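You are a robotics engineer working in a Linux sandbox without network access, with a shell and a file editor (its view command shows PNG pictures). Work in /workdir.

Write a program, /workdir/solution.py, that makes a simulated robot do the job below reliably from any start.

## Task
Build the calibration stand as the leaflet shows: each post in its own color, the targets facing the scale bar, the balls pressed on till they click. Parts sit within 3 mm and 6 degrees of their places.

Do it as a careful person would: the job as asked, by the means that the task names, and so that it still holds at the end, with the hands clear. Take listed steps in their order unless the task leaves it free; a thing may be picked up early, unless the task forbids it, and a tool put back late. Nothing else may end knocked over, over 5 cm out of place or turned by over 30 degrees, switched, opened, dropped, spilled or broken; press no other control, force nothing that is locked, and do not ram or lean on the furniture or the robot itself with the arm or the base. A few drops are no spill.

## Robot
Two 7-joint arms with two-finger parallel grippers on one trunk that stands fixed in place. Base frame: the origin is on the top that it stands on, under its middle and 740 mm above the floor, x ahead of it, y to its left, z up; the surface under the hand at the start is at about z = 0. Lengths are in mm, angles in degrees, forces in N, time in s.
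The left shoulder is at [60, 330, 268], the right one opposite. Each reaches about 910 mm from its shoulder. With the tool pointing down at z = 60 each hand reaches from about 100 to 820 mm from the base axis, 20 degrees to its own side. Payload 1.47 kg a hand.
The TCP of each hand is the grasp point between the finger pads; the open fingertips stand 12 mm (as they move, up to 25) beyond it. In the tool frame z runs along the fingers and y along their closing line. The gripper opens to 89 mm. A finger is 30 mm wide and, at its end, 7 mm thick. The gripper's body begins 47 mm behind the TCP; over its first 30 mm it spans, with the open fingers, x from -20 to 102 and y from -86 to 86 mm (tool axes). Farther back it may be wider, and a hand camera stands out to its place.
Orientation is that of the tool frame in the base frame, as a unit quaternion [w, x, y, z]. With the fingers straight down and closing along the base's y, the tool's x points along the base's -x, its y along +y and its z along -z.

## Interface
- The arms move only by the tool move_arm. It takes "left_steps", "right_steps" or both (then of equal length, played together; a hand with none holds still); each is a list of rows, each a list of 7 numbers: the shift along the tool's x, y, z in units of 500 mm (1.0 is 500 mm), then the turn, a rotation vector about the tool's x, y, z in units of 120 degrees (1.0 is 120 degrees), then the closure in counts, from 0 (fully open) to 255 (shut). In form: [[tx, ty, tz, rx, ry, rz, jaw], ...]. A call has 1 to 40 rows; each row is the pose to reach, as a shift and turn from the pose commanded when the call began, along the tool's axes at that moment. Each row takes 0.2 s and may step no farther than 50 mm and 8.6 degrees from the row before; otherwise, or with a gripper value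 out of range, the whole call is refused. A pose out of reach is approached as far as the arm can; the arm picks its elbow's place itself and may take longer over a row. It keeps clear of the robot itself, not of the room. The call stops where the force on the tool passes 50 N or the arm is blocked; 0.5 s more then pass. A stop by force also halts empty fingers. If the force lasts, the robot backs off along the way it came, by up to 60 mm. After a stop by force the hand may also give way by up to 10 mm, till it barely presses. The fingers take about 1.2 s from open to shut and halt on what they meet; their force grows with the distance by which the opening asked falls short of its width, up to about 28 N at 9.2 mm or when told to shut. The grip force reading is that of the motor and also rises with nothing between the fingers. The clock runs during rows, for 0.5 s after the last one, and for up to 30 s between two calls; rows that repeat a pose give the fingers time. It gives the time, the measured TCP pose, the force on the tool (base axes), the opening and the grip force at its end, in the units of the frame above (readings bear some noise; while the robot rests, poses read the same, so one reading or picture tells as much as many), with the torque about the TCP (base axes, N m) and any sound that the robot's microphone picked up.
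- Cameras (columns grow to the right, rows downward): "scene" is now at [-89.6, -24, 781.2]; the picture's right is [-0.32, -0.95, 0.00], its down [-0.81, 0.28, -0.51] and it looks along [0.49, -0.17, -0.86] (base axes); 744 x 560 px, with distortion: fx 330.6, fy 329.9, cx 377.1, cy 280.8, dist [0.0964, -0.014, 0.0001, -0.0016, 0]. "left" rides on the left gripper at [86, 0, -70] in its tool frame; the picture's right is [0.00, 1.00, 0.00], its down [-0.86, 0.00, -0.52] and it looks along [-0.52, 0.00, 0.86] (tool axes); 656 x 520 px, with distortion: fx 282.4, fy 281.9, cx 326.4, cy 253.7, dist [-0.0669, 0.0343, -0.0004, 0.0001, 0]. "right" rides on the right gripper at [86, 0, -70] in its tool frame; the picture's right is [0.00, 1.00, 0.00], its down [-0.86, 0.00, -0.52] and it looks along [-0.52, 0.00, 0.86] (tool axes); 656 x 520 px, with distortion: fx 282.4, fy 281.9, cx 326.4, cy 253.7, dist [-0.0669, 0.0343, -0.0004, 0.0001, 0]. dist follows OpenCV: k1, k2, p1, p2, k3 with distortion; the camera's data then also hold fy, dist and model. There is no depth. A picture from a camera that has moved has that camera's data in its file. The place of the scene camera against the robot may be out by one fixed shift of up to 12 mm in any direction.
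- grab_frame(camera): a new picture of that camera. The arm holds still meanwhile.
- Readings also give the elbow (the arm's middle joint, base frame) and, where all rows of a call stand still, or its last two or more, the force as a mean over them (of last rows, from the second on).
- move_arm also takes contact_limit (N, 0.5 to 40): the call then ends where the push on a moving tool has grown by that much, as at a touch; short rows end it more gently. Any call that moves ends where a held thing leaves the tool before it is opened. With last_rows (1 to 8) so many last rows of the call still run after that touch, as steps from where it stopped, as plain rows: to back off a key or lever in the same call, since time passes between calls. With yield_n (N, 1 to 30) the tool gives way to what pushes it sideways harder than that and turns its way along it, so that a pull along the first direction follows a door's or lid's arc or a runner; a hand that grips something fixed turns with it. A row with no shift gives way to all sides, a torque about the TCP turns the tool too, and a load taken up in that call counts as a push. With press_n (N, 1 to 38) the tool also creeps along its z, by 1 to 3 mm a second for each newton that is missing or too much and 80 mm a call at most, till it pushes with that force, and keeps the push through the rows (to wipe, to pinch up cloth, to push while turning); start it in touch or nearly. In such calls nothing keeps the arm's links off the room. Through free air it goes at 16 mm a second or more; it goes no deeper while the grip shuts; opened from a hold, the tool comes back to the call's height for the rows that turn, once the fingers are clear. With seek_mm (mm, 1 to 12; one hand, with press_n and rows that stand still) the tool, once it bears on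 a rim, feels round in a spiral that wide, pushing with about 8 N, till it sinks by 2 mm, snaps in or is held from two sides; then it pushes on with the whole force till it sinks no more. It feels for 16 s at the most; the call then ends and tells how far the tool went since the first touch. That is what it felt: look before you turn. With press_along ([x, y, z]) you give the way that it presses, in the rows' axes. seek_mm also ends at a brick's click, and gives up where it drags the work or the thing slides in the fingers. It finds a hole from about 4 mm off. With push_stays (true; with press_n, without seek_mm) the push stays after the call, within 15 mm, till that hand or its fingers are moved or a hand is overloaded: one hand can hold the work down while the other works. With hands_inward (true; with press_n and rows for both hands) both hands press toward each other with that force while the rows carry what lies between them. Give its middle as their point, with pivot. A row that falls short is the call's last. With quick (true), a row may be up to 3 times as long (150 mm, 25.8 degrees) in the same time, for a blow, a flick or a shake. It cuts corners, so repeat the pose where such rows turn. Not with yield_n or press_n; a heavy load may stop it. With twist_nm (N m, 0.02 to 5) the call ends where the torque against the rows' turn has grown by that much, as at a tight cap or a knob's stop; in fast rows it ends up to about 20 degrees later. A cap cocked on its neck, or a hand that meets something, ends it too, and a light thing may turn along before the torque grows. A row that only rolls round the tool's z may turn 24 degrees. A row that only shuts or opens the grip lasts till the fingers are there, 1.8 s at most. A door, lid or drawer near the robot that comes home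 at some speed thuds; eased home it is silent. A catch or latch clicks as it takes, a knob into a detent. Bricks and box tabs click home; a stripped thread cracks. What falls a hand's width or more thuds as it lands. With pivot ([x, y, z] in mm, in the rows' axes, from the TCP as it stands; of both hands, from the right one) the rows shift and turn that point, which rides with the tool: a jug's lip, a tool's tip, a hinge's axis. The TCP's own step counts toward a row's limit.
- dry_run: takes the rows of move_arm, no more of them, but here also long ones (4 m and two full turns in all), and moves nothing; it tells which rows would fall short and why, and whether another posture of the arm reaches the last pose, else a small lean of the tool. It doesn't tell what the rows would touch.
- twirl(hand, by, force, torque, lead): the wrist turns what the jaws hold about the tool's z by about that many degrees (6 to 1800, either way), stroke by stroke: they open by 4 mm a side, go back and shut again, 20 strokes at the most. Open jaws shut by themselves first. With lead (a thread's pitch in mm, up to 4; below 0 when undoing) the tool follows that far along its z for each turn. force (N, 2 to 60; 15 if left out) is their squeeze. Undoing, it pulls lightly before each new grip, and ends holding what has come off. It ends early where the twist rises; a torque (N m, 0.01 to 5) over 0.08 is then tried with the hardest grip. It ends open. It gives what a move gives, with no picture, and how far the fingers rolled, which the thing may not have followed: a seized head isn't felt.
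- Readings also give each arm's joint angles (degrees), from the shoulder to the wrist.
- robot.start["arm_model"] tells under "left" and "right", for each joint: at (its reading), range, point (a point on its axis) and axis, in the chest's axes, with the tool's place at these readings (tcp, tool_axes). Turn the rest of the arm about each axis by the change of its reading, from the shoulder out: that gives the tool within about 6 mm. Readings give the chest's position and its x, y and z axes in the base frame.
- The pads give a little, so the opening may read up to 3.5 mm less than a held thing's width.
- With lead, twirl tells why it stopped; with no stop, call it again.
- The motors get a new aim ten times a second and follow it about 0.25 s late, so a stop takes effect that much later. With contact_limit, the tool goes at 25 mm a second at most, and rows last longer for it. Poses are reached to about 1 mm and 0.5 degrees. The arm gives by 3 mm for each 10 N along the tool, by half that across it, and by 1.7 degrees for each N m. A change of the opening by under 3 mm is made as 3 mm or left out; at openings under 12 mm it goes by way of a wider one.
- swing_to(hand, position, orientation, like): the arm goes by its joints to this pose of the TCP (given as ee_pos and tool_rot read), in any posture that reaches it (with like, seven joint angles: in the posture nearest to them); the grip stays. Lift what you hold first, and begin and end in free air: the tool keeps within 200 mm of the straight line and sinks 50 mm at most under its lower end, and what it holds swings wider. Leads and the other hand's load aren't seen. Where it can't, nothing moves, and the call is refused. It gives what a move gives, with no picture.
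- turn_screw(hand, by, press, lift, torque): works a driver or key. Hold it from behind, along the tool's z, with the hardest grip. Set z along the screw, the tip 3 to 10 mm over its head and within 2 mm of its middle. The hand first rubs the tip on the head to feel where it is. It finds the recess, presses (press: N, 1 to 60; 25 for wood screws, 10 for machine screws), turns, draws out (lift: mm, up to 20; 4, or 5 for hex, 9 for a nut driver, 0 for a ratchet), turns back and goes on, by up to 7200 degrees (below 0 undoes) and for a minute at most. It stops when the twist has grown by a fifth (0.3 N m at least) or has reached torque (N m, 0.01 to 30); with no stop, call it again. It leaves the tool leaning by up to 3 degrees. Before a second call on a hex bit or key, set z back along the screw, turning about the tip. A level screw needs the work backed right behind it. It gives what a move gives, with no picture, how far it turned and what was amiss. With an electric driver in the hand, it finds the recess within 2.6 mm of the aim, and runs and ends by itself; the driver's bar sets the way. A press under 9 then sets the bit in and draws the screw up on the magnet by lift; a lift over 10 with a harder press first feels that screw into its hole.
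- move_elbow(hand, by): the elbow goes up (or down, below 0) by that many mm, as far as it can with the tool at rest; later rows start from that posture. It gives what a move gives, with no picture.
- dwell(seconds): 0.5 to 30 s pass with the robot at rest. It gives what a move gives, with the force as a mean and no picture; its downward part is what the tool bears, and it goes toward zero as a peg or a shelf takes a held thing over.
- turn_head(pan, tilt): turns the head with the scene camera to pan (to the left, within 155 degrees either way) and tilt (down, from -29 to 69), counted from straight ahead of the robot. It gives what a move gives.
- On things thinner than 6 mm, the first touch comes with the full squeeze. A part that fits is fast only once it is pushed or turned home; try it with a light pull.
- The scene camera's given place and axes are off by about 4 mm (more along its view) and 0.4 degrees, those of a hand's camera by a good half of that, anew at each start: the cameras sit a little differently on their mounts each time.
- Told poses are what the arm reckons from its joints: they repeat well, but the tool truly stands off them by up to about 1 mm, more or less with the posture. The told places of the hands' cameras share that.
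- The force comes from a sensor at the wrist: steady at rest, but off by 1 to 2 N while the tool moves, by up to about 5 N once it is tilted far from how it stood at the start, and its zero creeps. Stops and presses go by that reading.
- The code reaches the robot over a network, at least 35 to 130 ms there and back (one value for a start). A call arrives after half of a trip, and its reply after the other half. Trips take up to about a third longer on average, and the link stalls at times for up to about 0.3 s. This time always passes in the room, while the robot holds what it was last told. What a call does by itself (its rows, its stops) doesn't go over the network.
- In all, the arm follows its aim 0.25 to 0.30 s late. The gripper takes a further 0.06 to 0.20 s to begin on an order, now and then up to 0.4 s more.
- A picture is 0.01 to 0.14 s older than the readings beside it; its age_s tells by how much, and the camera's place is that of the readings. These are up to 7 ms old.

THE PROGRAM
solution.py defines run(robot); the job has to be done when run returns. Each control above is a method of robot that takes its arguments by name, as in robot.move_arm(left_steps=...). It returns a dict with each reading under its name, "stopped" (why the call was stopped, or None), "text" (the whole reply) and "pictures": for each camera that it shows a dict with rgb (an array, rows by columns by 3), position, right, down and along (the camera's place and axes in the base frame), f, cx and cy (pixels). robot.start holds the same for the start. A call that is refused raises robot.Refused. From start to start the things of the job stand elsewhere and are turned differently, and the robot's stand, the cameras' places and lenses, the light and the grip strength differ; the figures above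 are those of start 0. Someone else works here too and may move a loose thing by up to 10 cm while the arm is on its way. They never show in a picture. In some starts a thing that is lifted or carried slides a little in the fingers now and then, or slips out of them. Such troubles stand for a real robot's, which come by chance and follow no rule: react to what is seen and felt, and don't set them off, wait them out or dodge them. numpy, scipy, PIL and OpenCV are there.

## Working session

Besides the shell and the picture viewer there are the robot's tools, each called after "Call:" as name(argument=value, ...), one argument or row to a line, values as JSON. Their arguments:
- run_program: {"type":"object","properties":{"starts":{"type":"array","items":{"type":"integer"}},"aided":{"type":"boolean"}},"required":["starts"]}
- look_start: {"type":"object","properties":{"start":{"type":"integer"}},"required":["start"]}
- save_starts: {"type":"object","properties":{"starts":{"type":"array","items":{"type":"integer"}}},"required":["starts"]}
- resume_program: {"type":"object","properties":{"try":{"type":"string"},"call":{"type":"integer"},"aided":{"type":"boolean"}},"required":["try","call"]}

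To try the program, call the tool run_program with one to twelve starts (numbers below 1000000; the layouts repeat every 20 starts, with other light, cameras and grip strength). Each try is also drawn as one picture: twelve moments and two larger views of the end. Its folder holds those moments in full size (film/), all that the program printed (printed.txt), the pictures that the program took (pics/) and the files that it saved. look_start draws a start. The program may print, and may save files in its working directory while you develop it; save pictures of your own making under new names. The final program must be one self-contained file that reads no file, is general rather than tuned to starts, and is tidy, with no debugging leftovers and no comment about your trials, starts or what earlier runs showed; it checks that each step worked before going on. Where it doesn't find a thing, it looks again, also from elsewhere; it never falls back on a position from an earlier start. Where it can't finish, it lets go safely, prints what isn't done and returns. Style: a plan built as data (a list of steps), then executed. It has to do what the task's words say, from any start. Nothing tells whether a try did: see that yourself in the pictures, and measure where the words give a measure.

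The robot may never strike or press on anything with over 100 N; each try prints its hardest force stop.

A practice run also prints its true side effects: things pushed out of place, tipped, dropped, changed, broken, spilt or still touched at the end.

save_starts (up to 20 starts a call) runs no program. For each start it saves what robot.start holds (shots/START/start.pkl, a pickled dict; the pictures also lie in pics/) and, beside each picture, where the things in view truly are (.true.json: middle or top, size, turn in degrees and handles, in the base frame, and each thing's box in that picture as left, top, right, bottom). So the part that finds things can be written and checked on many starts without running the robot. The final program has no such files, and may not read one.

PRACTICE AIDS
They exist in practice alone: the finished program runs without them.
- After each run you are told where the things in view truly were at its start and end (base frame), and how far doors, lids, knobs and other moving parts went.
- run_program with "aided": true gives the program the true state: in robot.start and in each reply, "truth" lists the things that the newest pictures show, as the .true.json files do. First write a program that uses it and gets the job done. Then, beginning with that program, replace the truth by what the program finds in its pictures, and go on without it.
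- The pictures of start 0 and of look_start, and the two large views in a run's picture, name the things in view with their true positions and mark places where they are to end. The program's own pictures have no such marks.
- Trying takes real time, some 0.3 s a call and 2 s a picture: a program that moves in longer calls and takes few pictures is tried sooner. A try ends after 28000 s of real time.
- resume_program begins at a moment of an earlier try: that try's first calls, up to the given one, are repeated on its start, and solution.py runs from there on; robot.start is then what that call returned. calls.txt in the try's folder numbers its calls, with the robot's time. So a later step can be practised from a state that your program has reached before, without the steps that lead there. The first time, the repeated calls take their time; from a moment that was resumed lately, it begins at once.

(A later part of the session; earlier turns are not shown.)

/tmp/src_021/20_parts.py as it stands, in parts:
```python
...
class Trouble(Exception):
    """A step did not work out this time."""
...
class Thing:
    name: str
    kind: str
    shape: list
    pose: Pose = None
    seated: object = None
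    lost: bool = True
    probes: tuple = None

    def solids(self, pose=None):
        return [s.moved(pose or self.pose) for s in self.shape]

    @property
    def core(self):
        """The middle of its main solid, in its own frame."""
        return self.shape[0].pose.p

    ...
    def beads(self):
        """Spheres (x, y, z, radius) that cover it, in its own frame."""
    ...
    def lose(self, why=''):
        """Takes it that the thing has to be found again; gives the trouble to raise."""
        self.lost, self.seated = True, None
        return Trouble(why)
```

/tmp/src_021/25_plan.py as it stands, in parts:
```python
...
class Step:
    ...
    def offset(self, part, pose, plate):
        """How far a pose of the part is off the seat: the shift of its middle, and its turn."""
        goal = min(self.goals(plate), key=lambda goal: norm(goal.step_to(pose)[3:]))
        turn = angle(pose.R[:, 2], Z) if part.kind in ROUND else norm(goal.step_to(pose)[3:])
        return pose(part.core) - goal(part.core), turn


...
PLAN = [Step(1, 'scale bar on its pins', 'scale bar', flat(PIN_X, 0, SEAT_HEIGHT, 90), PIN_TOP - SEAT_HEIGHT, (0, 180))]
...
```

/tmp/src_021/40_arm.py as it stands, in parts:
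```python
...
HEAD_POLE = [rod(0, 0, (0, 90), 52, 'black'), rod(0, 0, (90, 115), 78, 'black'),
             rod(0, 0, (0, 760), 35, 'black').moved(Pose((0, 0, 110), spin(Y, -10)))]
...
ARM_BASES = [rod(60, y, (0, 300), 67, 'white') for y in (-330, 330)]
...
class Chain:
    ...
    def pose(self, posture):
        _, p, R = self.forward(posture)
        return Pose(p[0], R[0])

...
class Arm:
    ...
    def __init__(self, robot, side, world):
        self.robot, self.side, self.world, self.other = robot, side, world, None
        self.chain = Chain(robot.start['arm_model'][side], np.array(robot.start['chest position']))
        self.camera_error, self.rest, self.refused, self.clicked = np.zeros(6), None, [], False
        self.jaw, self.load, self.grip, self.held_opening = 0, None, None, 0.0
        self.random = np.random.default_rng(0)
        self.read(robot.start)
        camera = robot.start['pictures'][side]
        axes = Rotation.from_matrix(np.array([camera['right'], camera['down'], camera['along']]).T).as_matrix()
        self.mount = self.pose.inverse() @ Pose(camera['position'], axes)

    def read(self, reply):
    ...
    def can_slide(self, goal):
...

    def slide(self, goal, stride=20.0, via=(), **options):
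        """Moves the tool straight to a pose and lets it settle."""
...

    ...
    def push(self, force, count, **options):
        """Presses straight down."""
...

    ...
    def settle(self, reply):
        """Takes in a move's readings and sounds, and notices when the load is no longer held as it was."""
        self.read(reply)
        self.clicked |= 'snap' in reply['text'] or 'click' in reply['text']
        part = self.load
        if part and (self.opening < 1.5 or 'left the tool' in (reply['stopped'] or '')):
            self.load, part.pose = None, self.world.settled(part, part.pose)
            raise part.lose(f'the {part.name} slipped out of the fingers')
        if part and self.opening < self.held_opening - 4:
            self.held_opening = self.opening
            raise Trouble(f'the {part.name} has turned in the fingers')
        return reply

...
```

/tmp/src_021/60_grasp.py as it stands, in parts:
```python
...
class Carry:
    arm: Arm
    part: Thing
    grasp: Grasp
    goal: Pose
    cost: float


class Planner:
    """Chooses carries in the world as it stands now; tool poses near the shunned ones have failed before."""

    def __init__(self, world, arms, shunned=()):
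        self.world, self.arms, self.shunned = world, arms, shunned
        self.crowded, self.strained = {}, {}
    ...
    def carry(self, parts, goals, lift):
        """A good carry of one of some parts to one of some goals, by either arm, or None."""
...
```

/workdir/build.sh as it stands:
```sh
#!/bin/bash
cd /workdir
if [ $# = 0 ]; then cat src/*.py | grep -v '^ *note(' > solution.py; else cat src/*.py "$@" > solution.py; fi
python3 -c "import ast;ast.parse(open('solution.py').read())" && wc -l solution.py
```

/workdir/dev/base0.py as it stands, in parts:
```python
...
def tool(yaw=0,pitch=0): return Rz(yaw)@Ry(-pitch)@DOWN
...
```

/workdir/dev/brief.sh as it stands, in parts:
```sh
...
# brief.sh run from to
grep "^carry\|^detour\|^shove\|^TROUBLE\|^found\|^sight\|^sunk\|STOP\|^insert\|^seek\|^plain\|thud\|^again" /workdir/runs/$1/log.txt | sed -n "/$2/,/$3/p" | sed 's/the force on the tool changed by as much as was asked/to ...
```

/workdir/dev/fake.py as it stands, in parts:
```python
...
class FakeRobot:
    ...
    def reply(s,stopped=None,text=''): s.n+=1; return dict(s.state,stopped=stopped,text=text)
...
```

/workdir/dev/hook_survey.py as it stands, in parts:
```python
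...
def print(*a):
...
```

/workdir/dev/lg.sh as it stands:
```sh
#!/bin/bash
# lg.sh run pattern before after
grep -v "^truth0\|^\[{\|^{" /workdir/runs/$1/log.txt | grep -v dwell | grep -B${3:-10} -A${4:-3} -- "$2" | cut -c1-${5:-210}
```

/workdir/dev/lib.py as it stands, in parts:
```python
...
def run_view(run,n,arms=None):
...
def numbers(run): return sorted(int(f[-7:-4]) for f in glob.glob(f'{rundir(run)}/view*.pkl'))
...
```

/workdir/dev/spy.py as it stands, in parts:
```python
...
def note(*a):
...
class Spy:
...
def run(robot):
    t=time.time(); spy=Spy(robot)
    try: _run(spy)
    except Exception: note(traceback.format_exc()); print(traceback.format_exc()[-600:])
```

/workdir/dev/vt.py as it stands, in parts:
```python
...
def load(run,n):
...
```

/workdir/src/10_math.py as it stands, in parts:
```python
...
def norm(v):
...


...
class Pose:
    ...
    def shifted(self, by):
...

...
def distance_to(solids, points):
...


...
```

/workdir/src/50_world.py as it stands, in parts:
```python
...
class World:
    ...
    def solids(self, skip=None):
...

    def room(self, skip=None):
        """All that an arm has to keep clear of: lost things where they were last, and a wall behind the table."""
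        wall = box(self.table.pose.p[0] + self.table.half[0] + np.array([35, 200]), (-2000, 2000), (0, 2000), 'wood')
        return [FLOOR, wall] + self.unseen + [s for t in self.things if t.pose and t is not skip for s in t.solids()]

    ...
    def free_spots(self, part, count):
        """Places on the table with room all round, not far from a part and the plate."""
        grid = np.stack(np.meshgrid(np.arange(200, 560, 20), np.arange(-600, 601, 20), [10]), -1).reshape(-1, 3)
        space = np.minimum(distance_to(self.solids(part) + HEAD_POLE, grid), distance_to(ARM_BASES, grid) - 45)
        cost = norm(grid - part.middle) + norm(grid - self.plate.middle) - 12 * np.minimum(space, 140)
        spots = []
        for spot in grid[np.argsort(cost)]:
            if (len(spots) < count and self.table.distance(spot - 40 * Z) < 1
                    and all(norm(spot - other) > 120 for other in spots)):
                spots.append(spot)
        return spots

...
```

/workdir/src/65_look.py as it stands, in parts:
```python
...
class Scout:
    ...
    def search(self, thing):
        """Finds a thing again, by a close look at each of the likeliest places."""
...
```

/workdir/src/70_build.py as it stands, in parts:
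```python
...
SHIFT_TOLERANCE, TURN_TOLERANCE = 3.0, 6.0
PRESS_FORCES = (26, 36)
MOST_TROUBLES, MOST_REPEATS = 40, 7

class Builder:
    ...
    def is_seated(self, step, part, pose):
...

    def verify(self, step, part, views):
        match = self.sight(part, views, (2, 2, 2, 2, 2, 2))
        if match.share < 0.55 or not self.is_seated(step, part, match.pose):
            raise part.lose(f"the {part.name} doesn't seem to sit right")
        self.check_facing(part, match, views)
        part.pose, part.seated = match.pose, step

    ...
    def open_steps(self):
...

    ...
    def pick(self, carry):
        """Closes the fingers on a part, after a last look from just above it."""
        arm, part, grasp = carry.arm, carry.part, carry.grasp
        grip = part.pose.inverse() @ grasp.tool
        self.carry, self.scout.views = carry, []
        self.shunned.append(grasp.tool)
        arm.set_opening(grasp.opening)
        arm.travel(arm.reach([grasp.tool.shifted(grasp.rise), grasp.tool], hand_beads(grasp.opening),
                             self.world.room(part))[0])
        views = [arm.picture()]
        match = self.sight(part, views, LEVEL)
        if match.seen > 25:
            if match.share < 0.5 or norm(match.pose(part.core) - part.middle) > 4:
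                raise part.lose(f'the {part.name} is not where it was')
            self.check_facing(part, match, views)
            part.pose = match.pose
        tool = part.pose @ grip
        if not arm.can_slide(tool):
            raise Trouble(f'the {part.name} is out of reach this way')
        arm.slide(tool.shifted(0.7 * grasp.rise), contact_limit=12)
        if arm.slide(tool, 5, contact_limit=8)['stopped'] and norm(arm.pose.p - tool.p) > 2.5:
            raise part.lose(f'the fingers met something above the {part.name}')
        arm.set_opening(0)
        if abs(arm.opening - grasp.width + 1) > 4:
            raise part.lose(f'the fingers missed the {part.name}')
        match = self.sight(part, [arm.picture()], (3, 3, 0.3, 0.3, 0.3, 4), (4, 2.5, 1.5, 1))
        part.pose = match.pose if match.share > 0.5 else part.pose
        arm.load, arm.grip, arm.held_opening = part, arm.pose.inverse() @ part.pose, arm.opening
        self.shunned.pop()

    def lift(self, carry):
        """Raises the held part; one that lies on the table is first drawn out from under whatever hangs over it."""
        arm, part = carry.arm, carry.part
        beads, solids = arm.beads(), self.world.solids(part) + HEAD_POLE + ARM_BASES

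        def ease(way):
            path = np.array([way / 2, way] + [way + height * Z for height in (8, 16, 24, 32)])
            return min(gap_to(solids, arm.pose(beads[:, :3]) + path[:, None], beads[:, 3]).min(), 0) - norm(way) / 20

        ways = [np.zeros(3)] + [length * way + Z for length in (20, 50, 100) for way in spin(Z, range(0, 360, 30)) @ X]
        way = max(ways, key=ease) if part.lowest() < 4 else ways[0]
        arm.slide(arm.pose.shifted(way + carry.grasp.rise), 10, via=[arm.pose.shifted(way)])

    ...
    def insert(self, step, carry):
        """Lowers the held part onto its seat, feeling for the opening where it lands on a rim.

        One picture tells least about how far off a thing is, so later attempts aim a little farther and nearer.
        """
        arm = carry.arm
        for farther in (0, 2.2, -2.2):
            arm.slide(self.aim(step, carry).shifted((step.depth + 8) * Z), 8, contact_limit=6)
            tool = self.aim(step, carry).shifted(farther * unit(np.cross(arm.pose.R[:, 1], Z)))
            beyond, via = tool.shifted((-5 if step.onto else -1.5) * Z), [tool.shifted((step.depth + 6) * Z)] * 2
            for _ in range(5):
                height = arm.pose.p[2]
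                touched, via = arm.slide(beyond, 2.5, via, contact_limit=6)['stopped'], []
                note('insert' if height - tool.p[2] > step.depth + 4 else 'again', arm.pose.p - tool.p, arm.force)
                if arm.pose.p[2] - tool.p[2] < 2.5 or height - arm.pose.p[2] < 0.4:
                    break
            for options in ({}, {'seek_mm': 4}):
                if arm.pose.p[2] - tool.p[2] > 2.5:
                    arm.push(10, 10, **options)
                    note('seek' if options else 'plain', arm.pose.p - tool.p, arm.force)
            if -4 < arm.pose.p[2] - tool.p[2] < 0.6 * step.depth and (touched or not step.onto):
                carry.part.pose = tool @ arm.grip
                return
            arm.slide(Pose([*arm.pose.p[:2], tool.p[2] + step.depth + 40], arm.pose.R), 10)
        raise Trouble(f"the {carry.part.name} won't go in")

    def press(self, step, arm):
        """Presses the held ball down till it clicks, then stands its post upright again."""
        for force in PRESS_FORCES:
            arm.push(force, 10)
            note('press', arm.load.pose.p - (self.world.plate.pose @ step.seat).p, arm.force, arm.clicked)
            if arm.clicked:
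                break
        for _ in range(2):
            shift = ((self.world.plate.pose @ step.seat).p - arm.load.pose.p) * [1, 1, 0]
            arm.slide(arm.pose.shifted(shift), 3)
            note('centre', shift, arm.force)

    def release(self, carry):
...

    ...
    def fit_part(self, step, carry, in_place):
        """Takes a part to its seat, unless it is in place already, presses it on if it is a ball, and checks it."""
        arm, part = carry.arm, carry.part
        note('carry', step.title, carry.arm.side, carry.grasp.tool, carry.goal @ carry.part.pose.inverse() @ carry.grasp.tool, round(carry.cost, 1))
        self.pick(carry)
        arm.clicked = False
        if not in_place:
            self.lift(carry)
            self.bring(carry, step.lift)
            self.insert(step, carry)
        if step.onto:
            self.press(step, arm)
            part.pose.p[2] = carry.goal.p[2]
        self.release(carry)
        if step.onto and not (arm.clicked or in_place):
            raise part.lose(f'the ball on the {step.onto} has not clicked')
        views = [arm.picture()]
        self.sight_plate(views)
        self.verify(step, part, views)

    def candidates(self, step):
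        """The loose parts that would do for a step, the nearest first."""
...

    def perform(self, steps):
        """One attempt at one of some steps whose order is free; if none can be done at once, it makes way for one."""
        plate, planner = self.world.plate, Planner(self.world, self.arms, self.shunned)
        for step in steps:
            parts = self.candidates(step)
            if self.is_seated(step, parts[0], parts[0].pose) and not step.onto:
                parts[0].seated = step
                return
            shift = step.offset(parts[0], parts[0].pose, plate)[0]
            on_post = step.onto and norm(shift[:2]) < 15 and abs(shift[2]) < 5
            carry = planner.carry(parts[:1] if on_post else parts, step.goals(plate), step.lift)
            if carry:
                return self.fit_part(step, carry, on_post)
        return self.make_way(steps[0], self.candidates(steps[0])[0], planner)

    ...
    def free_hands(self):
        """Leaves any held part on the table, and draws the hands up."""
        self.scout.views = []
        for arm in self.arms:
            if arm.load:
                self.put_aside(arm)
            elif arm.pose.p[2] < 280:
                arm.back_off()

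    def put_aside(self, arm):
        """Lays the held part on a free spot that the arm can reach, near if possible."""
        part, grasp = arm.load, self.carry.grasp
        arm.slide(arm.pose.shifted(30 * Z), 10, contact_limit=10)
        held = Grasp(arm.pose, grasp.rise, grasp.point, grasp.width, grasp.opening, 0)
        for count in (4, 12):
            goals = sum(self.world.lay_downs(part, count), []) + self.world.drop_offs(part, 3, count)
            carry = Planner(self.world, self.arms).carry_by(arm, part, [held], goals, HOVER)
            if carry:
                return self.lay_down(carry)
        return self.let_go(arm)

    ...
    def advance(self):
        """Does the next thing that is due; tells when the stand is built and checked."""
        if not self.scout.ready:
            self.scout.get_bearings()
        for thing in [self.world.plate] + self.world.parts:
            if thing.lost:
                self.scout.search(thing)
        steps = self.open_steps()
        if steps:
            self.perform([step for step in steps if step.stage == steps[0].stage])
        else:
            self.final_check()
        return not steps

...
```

```bash
cd /workdir && dev/lg.sh 024_start104 "^TROUBLE" 90 30 | grep -v "picture" | sed 's/the force on the tool changed by as much as was asked/touch/; s/  */ /g' | cut -c1-190 | sed -n '1,36p;80,120p'; python3 - <<'E'
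exec(open('/workdir/dev/lib.py').read())
for n in numbers('024_start104'):
    if 295<n<330: print(n,run_view('024_start104',n).postures)
S=pickle.load(open('/workdir/shots/0/start.pkl','rb')); print(S['arm_model']['right']['range'])
E
```

```text
 [285] t537 move_ r [359.6, 15.2, 156.5] F [0.6, -0.1, 23.4] op 37.2 
centre [-1.3 -1.29 0. ] [ 0.6 -0.1 23.4] 
 [286] t539 move_ r [359.6, 15.0, 156.7] F [-0.2, 0.4, -0.3] op 54.1 
 [287] t541 move_ r [355.6, 10.7, 205.3] F [-0.4, 0.3, -0.5] op 54.1 
sight plate #288 [324.8 99.9 -0.4] z[-0. -0. 1.] yaw-0.0 seen 287 share 0.93 moved [-0.3 -0. 0. ] [-0. 0. 0.]
sight ball #288 [360.1 14.9 145.7] z[-0.02 -0.02 1. ] yaw-60.3 seen 81 share 0.94 moved [ 0.7 1. -0.6] [-0. -0.1 -0. ]
carry ball pressed on the yellow post right [260.7 -82. 30.3] z[-0.5 0.28 -0.82] yaw151.0 [372.1 103.9 186.3] z[-0.47 -0.26 -0.84] yaw29.1 6.5 
 [289] t545 swing r [260.5, -81.9, 275.1] F [-0.4, 0.4, -0.1] op 54.1 off2 
 [290] t546 swing r [260.8, -82.1, 95.3] F [-0.3, 0.5, 0.0] op 54.1 off3 
sight ball #292 [256.6 -79.2 18.5] z[ 0.88 -0.3 0.37] yaw163.5 seen 96 share 0.83 moved [ 0.9 0.1 -0. ] [ 0. 0. 10.2]
 [294] t549 move_ r {'contact_limit': 12} [262.0, -80.8, 76.0] F [-0.4, 0.3, 0.0] op 54.1 
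 [295] t552 move_ r {'contact_limit': 8} [262.3, -81.4, 29.9] F [-0.5, 0.5, -0.2] op 54.1 
 [296] t554 move_ r [262.3, -81.4, 30.0] F [-0.5, 0.5, 0.1] op 36.4 
sight ball #297 [256.6 -78.9 18.4] z[ 0.88 -0.29 0.37] yaw163.8 seen 108 share 0.64 moved [-0.1 0.3 -0.1] [0. 0. 0.3]
 [298] t557 move_ r [261.1, -81.3, 94.8] F [-0.3, 0.3, -0.5] op 36.4 
 [299] t558 swing r [261.1, -81.4, 164.6] F [-0.5, 0.3, -0.5] op 36.4 off3 
 [300] t560 swing r [317.9, -2.1, 232.4] F [-0.9, 0.3, -0.6] op 36.4 off2 
 [301] t562 swing r [361.5, 55.4, 255.6] F [-0.9, 0.5, -1.0] op 36.4 off2 
 [302] t564 swing r [372.1, 104.3, 246.7] F [-0.6, 0.3, -1.1] op 36.4 off2 
sight plate #304 [323.9 99.6 -0.4] z[-0. -0. 1.] yaw0.0 seen 191 share 0.94 moved [-0.9 -0.3 0. ] [0. 0. 0.1]
sight ball #304 [365. 99.4 236.3] z[-0.2 -0.07 0.98] yaw30.5 seen 100 share 0.92 moved [ 0.1 -0.1 -0.1] [ 4.1 -11.2 0.1]
sight yellow post #304 [364.7 99.7 17.6] z[ 0. -0. 1.] yaw0.0 seen 98 share 0.98 moved [ 1. 0.1 -0.1] [0. 0.2 0. ]
 [305] t567 move_ r {'contact_limit': 6} [372.6, 104.4, 217.6] F [-0.6, 0.2, -0.9] op 36.4 
sight plate #306 [324.4 99.7 -0.5] z[-0. -0. 1.] yaw-0.1 seen 205 share 0.71 moved [ 0.5 0.1 -0.1] [ 0. 0. -0.1]
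sight ball #306 [364.2 99.3 208.5] z[-0.09 -0.04 1. ] yaw30.1 seen 97 share 0.81 moved [-0.2 0. -0.1] [ 0.6 -1.2 -0. ]
sight yellow post #306 [365. 99.8 17.5] z[ 0. -0. 1.] yaw-0.1 seen 120 share 1.00 moved [ 0.8 0.1 -0.1] [0.1 0.2 0. ]
 [307] t568 move_ r {'contact_limit': 6} [370.9, 102.2, 213.3] F [-0.5, 0.2, -0.8] op 36.4 
insert [-3.44 -2.58 28.52] [-0.5 0.2 -0.8] 
 [308] t570 move_ r {'contact_limit': 6} [371.4, 101.9, 199.1] F [-0.7, 0.3, -1.0] op 36.4 
insert [-2.94 -2.88 14.32] [-0.7 0.3 -1. ] 
 [309] t572 move_ r {'contact_limit': 6} [370.2, 100.7, 194.3] F [-0.7, 0.4, -0.1] op 36.4 
insert [-4.14 -4.08 9.52] [-0.7 0.4 -0.1] 
 [310] t573 move_ r {'contact_limit': 6} [370.1, 100.8, 194.3] F [-0.8, 0.6, -0.1] op 36.4 STOP: row 3 : touch 
again [-4.24 -3.98 9.52] [-0.8 0.6 -0.1] 
 [311] t575 move_ r {'press_n': 10} [369.8, 101.2, 194.1] F [-1.1, 0.4, 9.3] op 36.4 
plain [-4.54 -3.58 9.32] [-1.1 0.4 9.3] 
seek [-8.97 -9.7 9.17] [-0.9 0.3 5.9] 
 [334] t648 move_ r [365.8, 94.7, 206.0] F [-0.5, 0.6, -1.1] op 36.4 
TROUBLE the ball won't go in 
 [335] t649 move_ r {'contact_limit': 10} [364.4, 92.3, 215.1] F [-0.7, 0.5, -1.3] op 36.4 
 [336] t651 swing r [336.1, 91.7, 244.7] F [-0.7, 0.3, -1.3] op 36.4 off1 
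 [337] t653 swing r [313.4, 35.3, 250.0] F [-0.3, 0.1, -1.1] op 36.4 off0 
 [338] t654 swing r [281.7, -54.3, 226.8] F [-0.3, 0.2, -1.1] op 36.4 off8 
 [339] t656 swing r [223.0, -140.4, 166.4] F [-0.5, 0.2, -1.0] op 36.4 off1 
 [340] t657 swing r [223.4, -140.1, 96.5] F [-0.3, 0.1, -0.8] op 36.4 off3 
 [342] t662 move_ r {'contact_limit': 5} [222.1, -140.0, 31.1] F [-0.4, 0.2, -0.4] op 36.4 STOP: row 19 : touch 
 [343] t664 move_ r [222.2, -140.0, 31.1] F [-0.5, 0.2, -0.6] op 54.3 
 [344] t666 move_ r [222.9, -140.3, 95.8] F [-0.3, 0.3, -0.6] op 54.3 
sight ball #345 [ 219.1 -141. 19. ] z[ 0.93 -0.01 0.37] yaw178.7 seen 95 share 1.00 moved [ 0.2 -0.8 -0. ] [ 0. 0. -0.4]
 [346] t670 swing r [258.7, -71.6, 213.8] F [-0.6, 0.4, -0.8] op 54.3 off1 
 [348] t673 move_ r [258.7, -71.7, 213.7] F [-0.5, 0.2, -0.7] op 88.9 
 [350] t676 swing r [258.7, -208.6, 214.3] F [-0.4, 0.3, 0.0] op 88.9 off2 
leads ball [349, 352] (array([ 221., -143., 21.]), 492) (array([ 219., -140., 19.]), 470) (array([ 220., -142., 20.]), 354) (array([ 222., -144., 28.]), 329) (array([ 223., -147., 28.]), 314
 [353] t682 swing r [229.9, -125.8, 134.9] F [-0.1, 0.0, -0.7] op 88.9 off2 
 [356] t686 swing r [236.8, -151.9, 134.6] F [-0.2, 0.3, -0.3] op 88.9 off0 
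find 11 ball [355, 358] [ 220.51 -142.6 20.69] 40 
 candidate ball [ 220.6 -141.4 18.7] z[ 0.93 -0. 0.37] yaw177.0 seen 159 share 1.00 1095 0.98 1.0 
found ball [ 220.6 -141.4 18.7] z[ 0.93 -0. 0.37] yaw177.0 seen 159 share 1.00 
carry ball pressed on the yellow post left [ 226.3 -141.4 30.3] z[-0.57 0. -0.82] yaw179.9 [369.3 104.9 186.3] z[-0.38 -0.39 -0.84] yaw46.2 6.4 
 [359] t691 move_ l [100.1, 700.0, 400.1] F [0.2, -0.1, -0.3] op 53.6 
 [360] t694 swing r [159.8, -468.0, 414.0] F [-0.4, 0.0, -0.4] op 88.9 off0 
 [361] t696 swing r [99.9, -699.9, 400.4] F [-0.3, 0.1, -0.4] op 88.9 off3 
 [363] t700 swing l [430.1, 315.9, 463.4] F [0.0, 0.0, -0.6] op 53.6 off1 
 [364] t703 swing l [227.1, -141.3, 131.1] F [-0.3, -0.1, -0.7] op 53.6 off2 
297 (array([   6.5,   13.1,   28. ,  142.7,   28. ,   51.2, -148.3]), array([-74.4, -19. ,  -7.4, 107.5,  -2.3,  91.3,   8.4]))
304 (array([ 46.2,  46.1,   5.7,  47.2,   8.4, 117.4,  24.5]), array([-74.4, -19. ,  -7.4, 107.5,  -2.3,  91.3,   8.4]))
306 (array([ 45.4,  65. ,   8.6,  20.7,  10.1, 131.9,  27. ]), array([-74.4, -19. ,  -7.4, 107.5,  -2.3,  91.3,   8.4]))
314 (array([ 41.8,  66.3,  22.5,  22.7,   1.1, 132. ,  30. ]), array([-74.4, -19. ,  -7.4, 107.5,  -2.3,  91.3,   8.4]))
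316 (array([ 42.1,  67.5,  22.5,  20.7,   1.1, 133.2,  30.3]), array([-74.4, -19. ,  -7.4, 107.5,  -2.3,  91.3,   8.4]))
324 (array([ 41.3,  66.8,  23.9,  21.5,   1.4, 134.2,  31.6]), array([-74.4, -19. ,  -7.4, 107.5,  -2.3,  91.3,   8.4]))
326 (array([ 41.3,  66.8,  23.9,  21.7,   1.4, 134.1,  31.6]), array([-74.4, -19. ,  -7.4, 107.5,  -2.3,  91.3,   8.4]))
[[-175.0, 175.0], [-116.0, 118.0], [-175.0, 175.0], [-3.0, 181.0], [-175.0, 175.0], [-95.0, 178.0], [-175.0, 175.0]]
```

```bash
cd /workdir && grep -h "^ dry" runs/01[6-9]*/log.txt runs/02*/log.txt | cut -c1-260 | sort | uniq -c | sort -rn | head; grep -l "^ dry" runs/01[6-9]*/log.txt runs/02*/log.txt; python3 - <<'E'
def sub(f,a,b):
    s=open(f).read(); assert s.count(a)==1,(f,a,s.count(a)); open(f,'w').write(s.replace(a,b))
sub('src/20_parts.py','''    lost: bool = True
''','''    lost: bool = True
    clicked: bool = False
''')
sub('src/40_arm.py','''        self.camera_error, self.rest, self.refused, self.clicked = np.zeros(6), None, [], False
''','''        self.camera_error, self.rest, self.refused = np.zeros(6), None, []
''')
sub('src/40_arm.py','''        self.clicked |= 'snap' in reply['text'] or 'click' in reply['text']
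        part = self.load
        if part and (self.opening''','''        part = self.load
        if part and part.kind == 'ball':
            part.clicked |= 'snap' in reply['text'] or 'click' in reply['text']
        if part and (self.opening''')
sub('src/50_world.py','''    def room(self, skip=None):
        """All that an arm has to keep clear of: lost things where they were last, and a wall behind the table."""
''','''    def remembered(self, skip=None):
        """The solids of all things, with the lost ones where they were last."""
        return [s for t in self.things if t.pose and t is not skip for s in t.solids()]

    def room(self, skip=None):
        """All that an arm has to keep clear of, with a wall behind the table."""
''')
sub('src/50_world.py','''self.unseen + [s for t in self.things if t.pose and t is not skip for s in t.solids()]''','''self.unseen + self.remembered(skip)''')
sub('src/50_world.py','''distance_to(self.solids(part) + HEAD_POLE, grid)''','''distance_to(self.remembered(part) + HEAD_POLE, grid)''')
sub('src/60_grasp.py','''    goal: Pose
    cost: float
''','''    goal: Pose
    cost: float

    @property
    def arrived(self):
        """Whether the part is down at its goal, where it may be fast."""
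        shift = self.part.pose.p - self.goal.p
        return norm(shift[:2]) < 20 and shift[2] < 5
''')
sub('src/70_build.py','''PRESS_FORCES = (26, 36)
''','''# Enough for a ball's click; a much harder push would slide the fingers down over the ball.
PRESS_FORCE = 26.0
''')
sub('src/70_build.py','''        """Presses the held ball down till it clicks, then stands its post upright again."""
        for force in PRESS_FORCES:
            arm.push(force, 10)
            note('press', arm.load.pose.p - (self.world.plate.pose @ step.seat).p, arm.force, arm.clicked)
            if arm.clicked:
                break
''','''        """Presses the held ball home, then stands its post upright again."""
        arm.push(PRESS_FORCE, 10)
        note('press', arm.load.pose.p - (self.world.plate.pose @ step.seat).p, arm.force, arm.load.clicked)
''')
sub('src/70_build.py','''        arm.clicked = False
        if not in_place:
            self.lift(carry)
''','''        if not in_place:
            part.clicked = False
            self.lift(carry)
''')
sub('src/70_build.py','''        if step.onto and not (arm.clicked or in_place):
            raise part.lose(f'the ball on the {step.onto} has not clicked')
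''','''        part.clicked |= in_place
        if step.onto and not part.clicked:
            raise part.lose(f'the ball on the {step.onto} has not clicked')
''')
sub('src/70_build.py','''        """Takes a part to its seat, unless it is in place already, presses it on if it is a ball, and checks it."""
''','''        """Takes a part to its seat, presses it on if it is a ball, and checks it.

        A ball that is in place already is only pressed once more; if that too is silent, it was home before.
        """
''')
sub('src/70_build.py','''            if self.is_seated(step, parts[0], parts[0].pose) and not step.onto:
''','''            if self.is_seated(step, parts[0], parts[0].pose) and (parts[0].clicked or not step.onto):
''')
sub('src/70_build.py','''            on_post = step.onto and norm(shift[:2]) < 15 and abs(shift[2]) < 5
''','''            on_post = bool(step.onto and norm(shift[:2]) < 15 and abs(shift[2]) < 5)
''')
sub('src/70_build.py','''            if -4 < arm.pose.p[2] - tool.p[2] < 0.6 * step.depth and (touched or not step.onto):
''','''            down = -4 < arm.pose.p[2] - tool.p[2] < 0.6 * step.depth
            if carry.part.clicked or down and (touched or not step.onto):
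''')
sub('src/70_build.py','''                if arm.pose.p[2] - tool.p[2] > 2.5:
                    arm.push(10, 10, **options)
''','''                if arm.pose.p[2] - tool.p[2] > 2.5 and not carry.part.clicked:
                    arm.push(10, 10, **options)
''')
sub('src/70_build.py','''            beyond, via = tool''','''            if not arm.can_slide(tool):
                raise Trouble(f"the {carry.part.name}'s seat is out of reach this way")
            beyond, via = tool''')
sub('src/70_build.py','''        """Leaves any held part on the table, and draws the hands up."""
        self.scout.views = []
        for arm in self.arms:
            if arm.load:
                self.put_aside(arm)
''','''        """Leaves any held part at its goal or on the table, and draws the hands up."""
        self.scout.views = []
        for arm in self.arms:
            if arm.load and (self.carry.arrived or arm.load.clicked):
                arm.load.lose()
                self.release(self.carry)
            elif arm.load:
                self.put_aside(arm)
''')
E
grep -n "clicked" src/*.py
```

```text
      1  dry right hand would fall short: row 5, 6, 7 (row 5: the arm is stretched; short by 30.0 mm and 0.0 degrees; no clear posture reaches the last pose from here; it does with the tool turned by [11.0, 0.0, 10.0] degrees about the base axes) 
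      1  dry right hand would fall short: row 3, 4, 5, 6, 7 (row 3: the arm is stretched; short by 37.0 mm and 0.0 degrees; no clear posture reaches the last pose from here; it does with the tool turned by [29.0, 6.0, 0.0] degrees about the base axes) 
      1  dry right hand would fall short: row 3, 4, 5, 6, 7 (row 3: the arm is stretched; short by 21.0 mm and 0.0 degrees; no clear posture reaches the last pose from here; it does with the tool turned by [29.0, 6.0, 0.0] degrees about the base axes) 
      1  dry right hand would fall short: row 2, 3, 4, 5, 6, 7 (row 2: the arm is stretched; short by 34.0 mm and 0.0 degrees; no clear posture reaches the last pose from here; it does with the tool turned by [22.0, -1.0, 20.0] degrees about the base axes) 
      1  dry right hand would fall short: row 2, 3, 4, 5, 6, 7 (row 2: the arm is stretched; short by 31.0 mm and 0.0 degrees; no clear posture reaches the last pose from here; it does with the tool turned by [22.0, -1.0, 20.0] degrees about the base axes) 
      1  dry left hand would fall short: row 2, 3, 4, 5, 6, 7, 8, 9, 10 (row 2: the arm would meet the other arm; short by 6.0 mm and 3.0 degrees; no clear posture reaches the last pose from here; it does with the tool turned by [-14.0, -4.0, -2.0] degrees about the b
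      1  dry left hand would fall short: row 2, 3, 4 (row 2: the arm would meet the other arm; short by 9.0 mm and 0.0 degrees; no clear posture reaches the last pose from here; it does with the tool turned by [-14.0, 6.0, -3.0] degrees about the base axes) 
      1  dry left hand would fall short: row 2, 3, 4 (row 2: the arm would meet the other arm; short by 31.0 mm and 0.0 degrees; no clear posture reaches the last pose from here; it does with the tool turned by [-14.0, 5.0, -3.0] degrees about the base axes) 
      1  dry left hand would fall short: row 2, 3, 4 (row 2: the arm would meet the other arm; short by 23.0 mm and 0.0 degrees; no clear posture reaches the last pose from here; it does with the tool turned by [-13.0, 6.0, -3.0] degrees about the base axes) 
      1  dry left hand would fall short: row 2, 3, 4 (row 2: the arm would meet the other arm; short by 15.0 mm and 0.0 degrees; no clear posture reaches the last pose from here; it does with the tool turned by [-8.0, 13.0, 0.0] degrees about the base axes) 
runs/016_start48/log.txt
runs/017_start51/log.txt
runs/020_start81/log.txt
runs/020_start91/log.txt
runs/021_start101/log.txt
runs/021_start103/log.txt
runs/024_start111/log.txt
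src/20_parts.py:118:    clicked: bool = False
src/40_arm.py:362:            part.clicked |= 'snap' in reply['text'] or 'click' in reply['text']
src/70_build.py:176:                if arm.pose.p[2] - tool.p[2] > 2.5 and not carry.part.clicked:
src/70_build.py:180:            if carry.part.clicked or down and (touched or not step.onto):
src/70_build.py:189:        note('press', arm.load.pose.p - (self.world.plate.pose @ step.seat).p, arm.force, arm.load.clicked)
src/70_build.py:223:            part.clicked = False
src/70_build.py:231:        part.clicked |= in_place
src/70_build.py:232:        if step.onto and not part.clicked:
src/70_build.py:233:            raise part.lose(f'the ball on the {step.onto} has not clicked')
src/70_build.py:249:            if self.is_seated(step, parts[0], parts[0].pose) and (parts[0].clicked or not step.onto):
src/70_build.py:293:            if arm.load and (self.carry.arrived or arm.load.clicked):
```

```bash
cd /workdir && python3 - <<'E'
def sub(f,a,b):
    s=open(f).read(); assert s.count(a)==1,(f,a,s.count(a)); open(f,'w').write(s.replace(a,b))
f='src/70_build.py'
sub(f,'''            part.clicked = False
            self.lift(carry)
''','''            self.lift(carry)
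''')
sub(f,'''        beads, solids = arm.beads(), self.world.solids(part) + HEAD_POLE + ARM_BASES
''','''        beads, solids = arm.beads(), self.world.solids(part) + HEAD_POLE + ARM_BASES
        part.clicked = False
''')
sub(f,'''    def verify(self, step, part, views):
''','''    def is_on_post(self, step, part):
        """Whether a part is a ball on top of the step's post, pressed home or not."""
        shift = step.offset(part, part.pose, self.world.plate)[0]
        return bool(step.onto and part.kind == 'ball' and norm(shift[:2]) < 15 and abs(shift[2]) < 5)

    def take_stock(self):
        """Ticks off the steps whose parts are in their places; a ball on top of a post vouches for that post."""
        capped = [step.onto for step in PLAN for part in self.world.parts if self.is_on_post(step, part)]
        for step in self.open_steps():
            part = self.candidates(step)[0]
            if step.part in capped or self.is_seated(step, part, part.pose) and (part.clicked or not step.onto):
                part.seated = step

    def verify(self, step, part, views):
''')
sub(f,'''            if self.is_seated(step, parts[0], parts[0].pose) and (parts[0].clicked or not step.onto):
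                parts[0].seated = step
                return
            shift = step.offset(parts[0], parts[0].pose, plate)[0]
            on_post = bool(step.onto and norm(shift[:2]) < 15 and abs(shift[2]) < 5)
''','''            on_post = self.is_on_post(step, parts[0])
''')
sub(f,'''                self.scout.search(thing)
        steps = self.open_steps()
''','''                self.scout.search(thing)
        self.take_stock()
        steps = self.open_steps()
''')
sub(f,'''        arm.slide(arm.pose.shifted(30 * Z), 10, contact_limit=10)
''','''        arm.slide(arm.pose.shifted(30 * Z), 10, contact_limit=15)
''')
E
sed -n 170,275p src/70_build.py
```

```text
    def insert(self, step, carry):
        """Lowers the held part onto its seat, feeling for the opening where it lands on a rim.

        One picture tells least about how far off a thing is, so later attempts aim a little farther and nearer.
        """
        arm = carry.arm
        for farther in (0, 2.2, -2.2):
            arm.slide(self.aim(step, carry).shifted((step.depth + 8) * Z), 8, contact_limit=6)
            tool = self.aim(step, carry).shifted(farther * unit(np.cross(arm.pose.R[:, 1], Z)))
            if not arm.can_slide(tool):
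                raise Trouble(f"the {carry.part.name}'s seat is out of reach this way")
            beyond, via = tool.shifted((-5 if step.onto else -1.5) * Z), [tool.shifted((step.depth + 6) * Z)] * 2
            for _ in range(5):
                height = arm.pose.p[2]
                touched, via = arm.slide(beyond, 2.5, via, contact_limit=6)['stopped'], []
                note('insert' if height - tool.p[2] > step.depth + 4 else 'again', arm.pose.p - tool.p, arm.force)
                if arm.pose.p[2] - tool.p[2] < 2.5 or height - arm.pose.p[2] < 0.4:
                    break
            for options in ({}, {'seek_mm': 4}):
                if arm.pose.p[2] - tool.p[2] > 2.5 and not carry.part.clicked:
                    arm.push(10, 10, **options)
                    note('seek' if options else 'plain', arm.pose.p - tool.p, arm.force)
            down = -4 < arm.pose.p[2] - tool.p[2] < 0.6 * step.depth
            if carry.part.clicked or down and (touched or not step.onto):
                carry.part.pose = tool @ arm.grip
                return
            arm.slide(Pose([*arm.pose.p[:2], tool.p[2] + step.depth + 40], arm.pose.R), 10)
        raise Trouble(f"the {carry.part.name} won't go in")

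    def press(self, step, arm):
        """Presses the held ball home, then stands its post upright again."""
        arm.push(PRESS_FORCE, 10)
        note('press', arm.load.pose.p - (self.world.plate.pose @ step.seat).p, arm.force, arm.load.clicked)
        for _ in range(2):
            shift = ((self.world.plate.pose @ step.seat).p - arm.load.pose.p) * [1, 1, 0]
            arm.slide(arm.pose.shifted(shift), 3)
            note('centre', shift, arm.force)

    def release(self, carry):
        arm = carry.arm
        arm.load, self.scout.views = None, []
        arm.set_opening(carry.grasp.opening)
        arm.slide(arm.pose.shifted(HOVER * Z), 15)

    def lay_down(self, carry):
        """Lowers the held part onto the table at its goal, and sees whether it has stayed there."""
        arm, part = carry.arm, carry.part
        self.bring(carry, HOVER)
        arm.slide((carry.goal @ arm.grip.inverse()).shifted(-Z), 4, contact_limit=5)
        self.release(carry)
        part.pose = self.world.settled(part, part.pose)
        match = self.sight(part, [arm.picture()], LEVEL)
        if match.share > 0.85 and match.seen > 100 and part.kind not in ROUND:
            part.pose = match.pose
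        else:
            part.lose()

    def fit_part(self, step, carry, in_place):
        """Takes a part to its seat, presses it on if it is a ball, and checks it.

        A ball that is in place already is only pressed once more; if that too is silent, it was home before.
        """
        arm, part = carry.arm, carry.part
        note('carry', step.title, carry.arm.side, carry.grasp.tool, carry.goal @ carry.part.pose.inverse() @ carry.grasp.tool, round(carry.cost, 1))
        self.pick(carry)
        if not in_place:
            self.lift(carry)
            self.bring(carry, step.lift)
            self.insert(step, carry)
        if step.onto:
            self.press(step, arm)
            part.pose.p[2] = carry.goal.p[2]
        self.release(carry)
        part.clicked |= in_place
        if step.onto and not part.clicked:
            raise part.lose(f'the ball on the {step.onto} has not clicked')
        views = [arm.picture()]
        self.sight_plate(views)
        self.verify(step, part, views)

    def candidates(self, step):
        """The loose parts that would do for a step, the nearest first."""
        seat = (self.world.plate.pose @ step.seat).p
        parts = [part for part in self.world.parts if part.name == step.part and not part.seated]
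        return sorted(parts, key=lambda part: norm(part.pose.p - seat))

    def perform(self, steps):
        """One attempt at one of some steps whose order is free; if none can be done at once, it makes way for one."""
        plate, planner = self.world.plate, Planner(self.world, self.arms, self.shunned)
        for step in steps:
            parts = self.candidates(step)
            on_post = self.is_on_post(step, parts[0])
            carry = planner.carry(parts[:1] if on_post else parts, step.goals(plate), step.lift)
            if carry:
                return self.fit_part(step, carry, on_post)
        return self.make_way(steps[0], self.candidates(steps[0])[0], planner)

    # -- getting over trouble

    def make_way(self, step, part, planner):
        """Lays a part down afresh, else pushes it free, else clears its neighbours away."""
        carry = planner.regrasp(step, part) or planner.removal(part)
        shove = not carry and planner.shove(part)
        carry = carry or not shove and planner.clearing(part)
        if carry:
```

```bash
cd /workdir && ./build.sh dev/spy.py
```

```text
2248 solution.py
```

Call:
resume_program(
  try="024_start111",
  call=283,
)

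```text
start 111: the program ran to its end; ended at 519 s after 0 calls; force stops 0; side effects: none; picture: runs/025_start111/film.png
truly, at the start (base frame, mm): blue post middle [330.0, 315.0, 64.0], turned -90.0 degrees; red post middle [330.0, 255.0, 49.0], turned -90.0 degrees; yellow post middle [330.0, 195.0, 79.0], turned -90.0 degrees; checkered target middle [260.0, 295.0, 43.0], turned -90.0 degrees; checkered target middle [260.0, 215.0, 43.0], turned -90.0 degrees; scale bar middle [125.0, -201.0, 6.0], turned -22.0 degrees; white ball middle [324.0, -335.0, 33.0], turned -19.0 degrees; white ball middle [244.0, -328.0, 24.0], turned -150.0 degrees; white ball middle [393.0, -92.0, 24.0], turned -162.0 degrees; leaflet middle [558.0, 53.0, 133.0], turned -83.0 degrees; calibration plate middle [275.0, 0.0, 20.0], turned -90.0 degrees
truly, at the end (base frame, mm): blue post middle [310.0, -85.0, 73.0], turned 167.0 degrees; red post middle [310.0, 85.0, 58.0], turned -152.0 degrees; yellow post middle [315.0, 0.0, 88.0], turned -120.0 degrees; checkered target middle [267.0, 48.0, 52.0], turned -90.0 degrees; checkered target middle [267.0, -48.0, 52.0], turned -90.0 degrees; scale bar middle [227.0, 0.0, 24.0], turned 90.0 degrees; white ball middle [310.0, -85.0, 142.0], turned -19.0 degrees; white ball middle [244.0, -328.0, 24.0], turned -150.0 degrees; white ball middle [310.0, 85.0, 112.0], turned -24.0 degrees; calibration plate middle [275.0, 0.0, 20.0], turned -90.0 degrees; leaflet middle [558.0, 53.0, 133.0], turned -83.0 degrees
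Traceback (most recent call last):
  File "solution.py", line 2246, in run
    try: _run(spy)
         ~~~~^^^^^
  File "solution.py", line 2170, in run
    builder = Builder(robot)
  File "solution.py", line 1810, in __init__
    self.arms = [Arm(robot, side, self.world) for side in ('left', 'right')]
                 ~~~^^^^^^^^^^^^^^^^^^^^^^^^^
  File "solution.py", line 977, in __init__
    camera = robot.start['pictures'][side]
             ~~~~~~~~~~~~~~~~~~~~~~~^^^^^^
KeyError: 'left'
```

```bash
cd /workdir && python3 - <<'E'
s=open('dev/spy.py').read()
s=s.replace("""    t=time.time(); spy=Spy(robot)
""","""    t=time.time(); spy=Spy(robot)
    for side in ('left','right'):
        if side not in spy.start.setdefault('pictures',{}): spy.start['pictures'][side]=spy.grab_frame(camera=side)['pictures'][side]
""")
open('dev/spy.py','w').write(s)
E
./build.sh dev/spy.py
```

```text
2250 solution.py
```

Call:
resume_program(
  try="024_start111",
  call=283,
)

```text
start 111: the program ran to its end; ended at 1173 s after 295 calls; force stops 1, the hardest at 54 N; side effects: none; picture: runs/026_start111/film.png
truly, at the start (base frame, mm): blue post middle [330.0, 315.0, 64.0], turned -90.0 degrees; red post middle [330.0, 255.0, 49.0], turned -90.0 degrees; yellow post middle [330.0, 195.0, 79.0], turned -90.0 degrees; checkered target middle [260.0, 295.0, 43.0], turned -90.0 degrees; checkered target middle [260.0, 215.0, 43.0], turned -90.0 degrees; scale bar middle [125.0, -201.0, 6.0], turned -22.0 degrees; white ball middle [324.0, -335.0, 33.0], turned -19.0 degrees; white ball middle [244.0, -328.0, 24.0], turned -150.0 degrees; white ball middle [393.0, -92.0, 24.0], turned -162.0 degrees; leaflet middle [558.0, 53.0, 133.0], turned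 -83.0 degrees; calibration plate middle [275.0, 0.0, 20.0], turned -90.0 degrees
truly, at the end (base frame, mm): blue post middle [339.0, -50.0, 73.0], turned 177.0 degrees; red post middle [319.0, 119.0, 58.0], turned -142.0 degrees; yellow post middle [334.0, 35.0, 88.0], turned -117.0 degrees; checkered target middle [281.0, 77.0, 52.0], turned -83.0 degrees; checkered target middle [294.0, -18.0, 52.0], turned -83.0 degrees; scale bar middle [247.0, 25.0, 24.0], turned 97.0 degrees; white ball middle [339.0, -50.0, 142.0], turned -9.0 degrees; white ball middle [334.0, 35.0, 172.0], turned 120.0 degrees; white ball middle [319.0, 119.0, 112.0], turned -14.0 degrees
Going back over it: the left arm has no clear way.
Going back over it: the left arm was stopped on its way.
Going back over it: the right arm has no clear way.
The stand is built and checked.
```

```bash
cd /workdir && grep -v "dwell\|^truth\|candidate\|^leads\|picture\|^find" runs/026_start111/log.txt | sed 's/the force on the tool changed by as much as was asked/touch/; s/  */ /g; s/ moved.*//; s/ off[0-9]*//' | cut -c1-170 | grep -B3 "TROUBLE\|^press\|^carry\|^calibrate" | head -90
```

```text
 [37] t604 swing r [291.7, -28.0, 140.0] F [-0.4, 0.5, -0.6] op 88.8 
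 [40] t612 swing r [248.1, -16.9, 139.6] F [-0.5, 0.4, -0.1] op 88.8 
 [43] t616 swing r [227.3, 27.7, 172.3] F [-0.9, 0.3, 0.0] op 88.8 
calibrate right 6 [274.9 -0.3 0.1] z[-0. 0. 1.] yaw-0.0 seen 2593 share 0.51 [ 1.13 -2.77 -0.15 -0.15 -0.11 -0.16] 
--
 [58] t640 swing l [307.9, -4.3, 141.3] F [4.9, -8.9, -1.8] op 88.8 
 [59] t641 swing l [307.9, -4.3, 141.4] F [5.0, -9.1, -1.4] op 88.8 
 [60] t642 swing l [307.8, -4.1, 141.5] F [4.7, -9.1, -1.3] op 88.8 
TROUBLE the left arm has no clear way 
--
 [93] t724 swing r [296.7, 51.1, 140.2] F [0.4, 0.2, -0.5] op 88.8 
 [96] t730 swing r [241.5, 19.2, 140.2] F [0.0, 0.1, 0.1] op 88.8 
 [99] t734 swing r [241.0, 83.8, 172.2] F [0.0, -0.3, -0.5] op 88.8 
calibrate right 6 [268.6 35.5 0.2] z[-0. 0. 1.] yaw15.1 seen 2547 share 0.69 [ 1.1 -2.82 -0.3 -0.08 -0.19 -0.03] 
--
 [105] t746 swing l [349.7, 474.4, 332.3] F [0.4, -0.9, 0.5] op 88.8 
 [106] t748 swing l [308.1, -32.4, 204.3] F [0.3, -0.8, 0.7] op 88.8 
 [109] t752 swing l [267.3, 9.9, 174.0] F [-1.6, 0.3, -2.8] op 88.8 STOP: stopped : the force on the tool passed its limit at 54 N (the readings are from after the stop) 
TROUBLE the left arm was stopped on its way 
--
 [144] t838 swing r [283.7, 13.4, 146.1] F [-7.7, 8.2, 8.3] op 89.6 stops so far: 1, the hardest at 54 N 
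 [145] t840 swing r [283.7, 13.4, 146.1] F [-7.9, 8.1, 8.0] op 89.6 stops so far: 1, the hardest at 54 N 
 [146] t841 swing r [283.7, 13.4, 146.1] F [-7.8, 8.3, 8.1] op 89.6 stops so far: 1, the hardest at 54 N 
TROUBLE the right arm has no clear way 
--
 [182] t920 swing r [323.1, 46.4, 140.2] F [0.1, 0.0, -0.1] op 88.8 stops so far: 1, the hardest at 54 N 
 [185] t925 swing r [268.3, 14.2, 139.8] F [-0.5, 0.0, 0.2] op 88.8 stops so far: 1, the hardest at 54 N 
 [188] t929 swing r [267.7, 79.1, 172.7] F [-0.2, 0.0, 0.1] op 88.8 stops so far: 1, the hardest at 54 N 
calibrate right 6 [295.2 31.1 0.1] z[0. 0. 1.] yaw6.3 seen 2533 share 0.69 [ 1.03 -3.08 -0.22 -0.12 -0.17 -0.03] 
--
 [198] t948 swing l [294.9, 0.4, 140.3] F [0.1, -0.4, 1.3] op 88.8 stops so far: 1, the hardest at 54 N 
 [201] t952 swing l [264.7, 32.3, 140.1] F [0.4, -0.7, 1.7] op 88.8 stops so far: 1, the hardest at 54 N 
 [204] t957 swing l [342.5, 3.0, 172.5] F [0.1, -0.2, 1.3] op 88.8 stops so far: 1, the hardest at 54 N 
calibrate left 6 [294.9 30.7 0.1] z[0. 0. 1.] yaw6.8 seen 2642 share 0.69 [ 0.89 -0.68 4.17 -0.11 0.12 -0.06] 
--
found blue post [339.4 -49.8 18. ] z[-0.01 -0. 1. ] yaw6.8 seen 324 share 0.90 
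found target [281.4 77.6 17.2] z[0. 0. 1.] yaw6.0 seen 822 share 0.94 
found target [291.7 -17.3 16.9] z[-0. -0. 1.] yaw6.4 seen 755 share 0.73 
carry ball pressed on the red post left [320.2 119.3 128.1] z[ 0.01 0.01 -1. ] yaw-60.0 [319.6 119.5 128. ] z[-0. -0. -1.] yaw-105.0 0.5 
--
 [226] t1050 move_ l [320.0, 118.7, 128.9] F [-0.2, -0.9, 1.4] op 36.7 stops so far: 1, the hardest at 54 N 
sight ball #227 [319.7 119.1 117.1] z[-0.01 -0. 1. ] yaw6.5 seen 99 share 0.89
 [228] t1053 move_ l {'press_n': 26.0} [325.1, 115.2, 126.2] F [-1.0, 0.8, 24.1] op 36.5 stops so far: 1, the hardest at 54 N 
press [ 5.49 -4.05 -2.51] [-1. 0.8 24.1] False 
--
 [232] t1060 move_ l [315.4, 123.5, 178.1] F [0.1, -0.7, 1.3] op 54.0 stops so far: 1, the hardest at 54 N 
sight plate #233 [295.5 30.5 0.2] z[0. 0. 1.] yaw7.0 seen 325 share 0.92
sight ball #233 [319.7 118.6 117.5] z[-0.01 -0.03 1. ] yaw6.5 seen 88 share 1.00
carry ball pressed on the blue post right [340.1 -50.4 158. ] z[-0.01 -0. -1. ] yaw-75.0 [340.6 -49.4 158.4] z[ 0. 0. -1.] yaw79.5 0.5 
--
 [245] t1085 move_ r [339.4, -50.0, 158.2] F [0.1, 0.5, 0.1] op 37.5 stops so far: 1, the hardest at 54 N 
sight ball #246 [339.4 -49.9 147. ] z[0.01 0. 1. ] yaw2.8 seen 87 share 0.93
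 [247] t1088 move_ r {'press_n': 26.0} [344.2, -45.2, 156.1] F [-0.2, -0.1, 24.9] op 37.3 stops so far: 1, the hardest at 54 N 
press [ 3.83 4.42 -2.46] [-0.2 -0.1 24.9] False 
--
 [251] t1095 move_ r [336.1, -53.5, 205.3] F [0.3, 0.5, -0.1] op 54.0 stops so far: 1, the hardest at 54 N 
sight plate #252 [294.8 30.3 0.2] z[0. 0. 1.] yaw6.5 seen 274 share 0.88
sight ball #252 [339. -50.3 147. ] z[-0.02 -0.01 1. ] yaw2.7 seen 87 share 1.00
carry ball pressed on the yellow post right [ 246.1 -327.6 39.7] z[-0.21 0. -0.98] yaw0.0 [334.6 33. 188. ] z[ 0. 0.21 -0.98] yaw-90.6 4.0 
--
 [272] t1130 move_ r {'contact_limit': 6} [334.9, 31.6, 190.0] F [-0.1, 0.7, 0.7] op 37.5 STOP: row 12 : touch stops so far: 1, the hardest at 54 N 
insert [0.9 0.34 0.78] [-0.1 0.7 0.7] 
 [273] t1133 move_ r {'press_n': 26.0} [340.4, 36.5, 186.6] F [0.1, 0.3, 25.4] op 37.3 heard: snap | stops so far: 1, the hardest at 54 N 
press [ 6.77 4.59 -2.52] [ 0.1 0.3 25.4] True 
```

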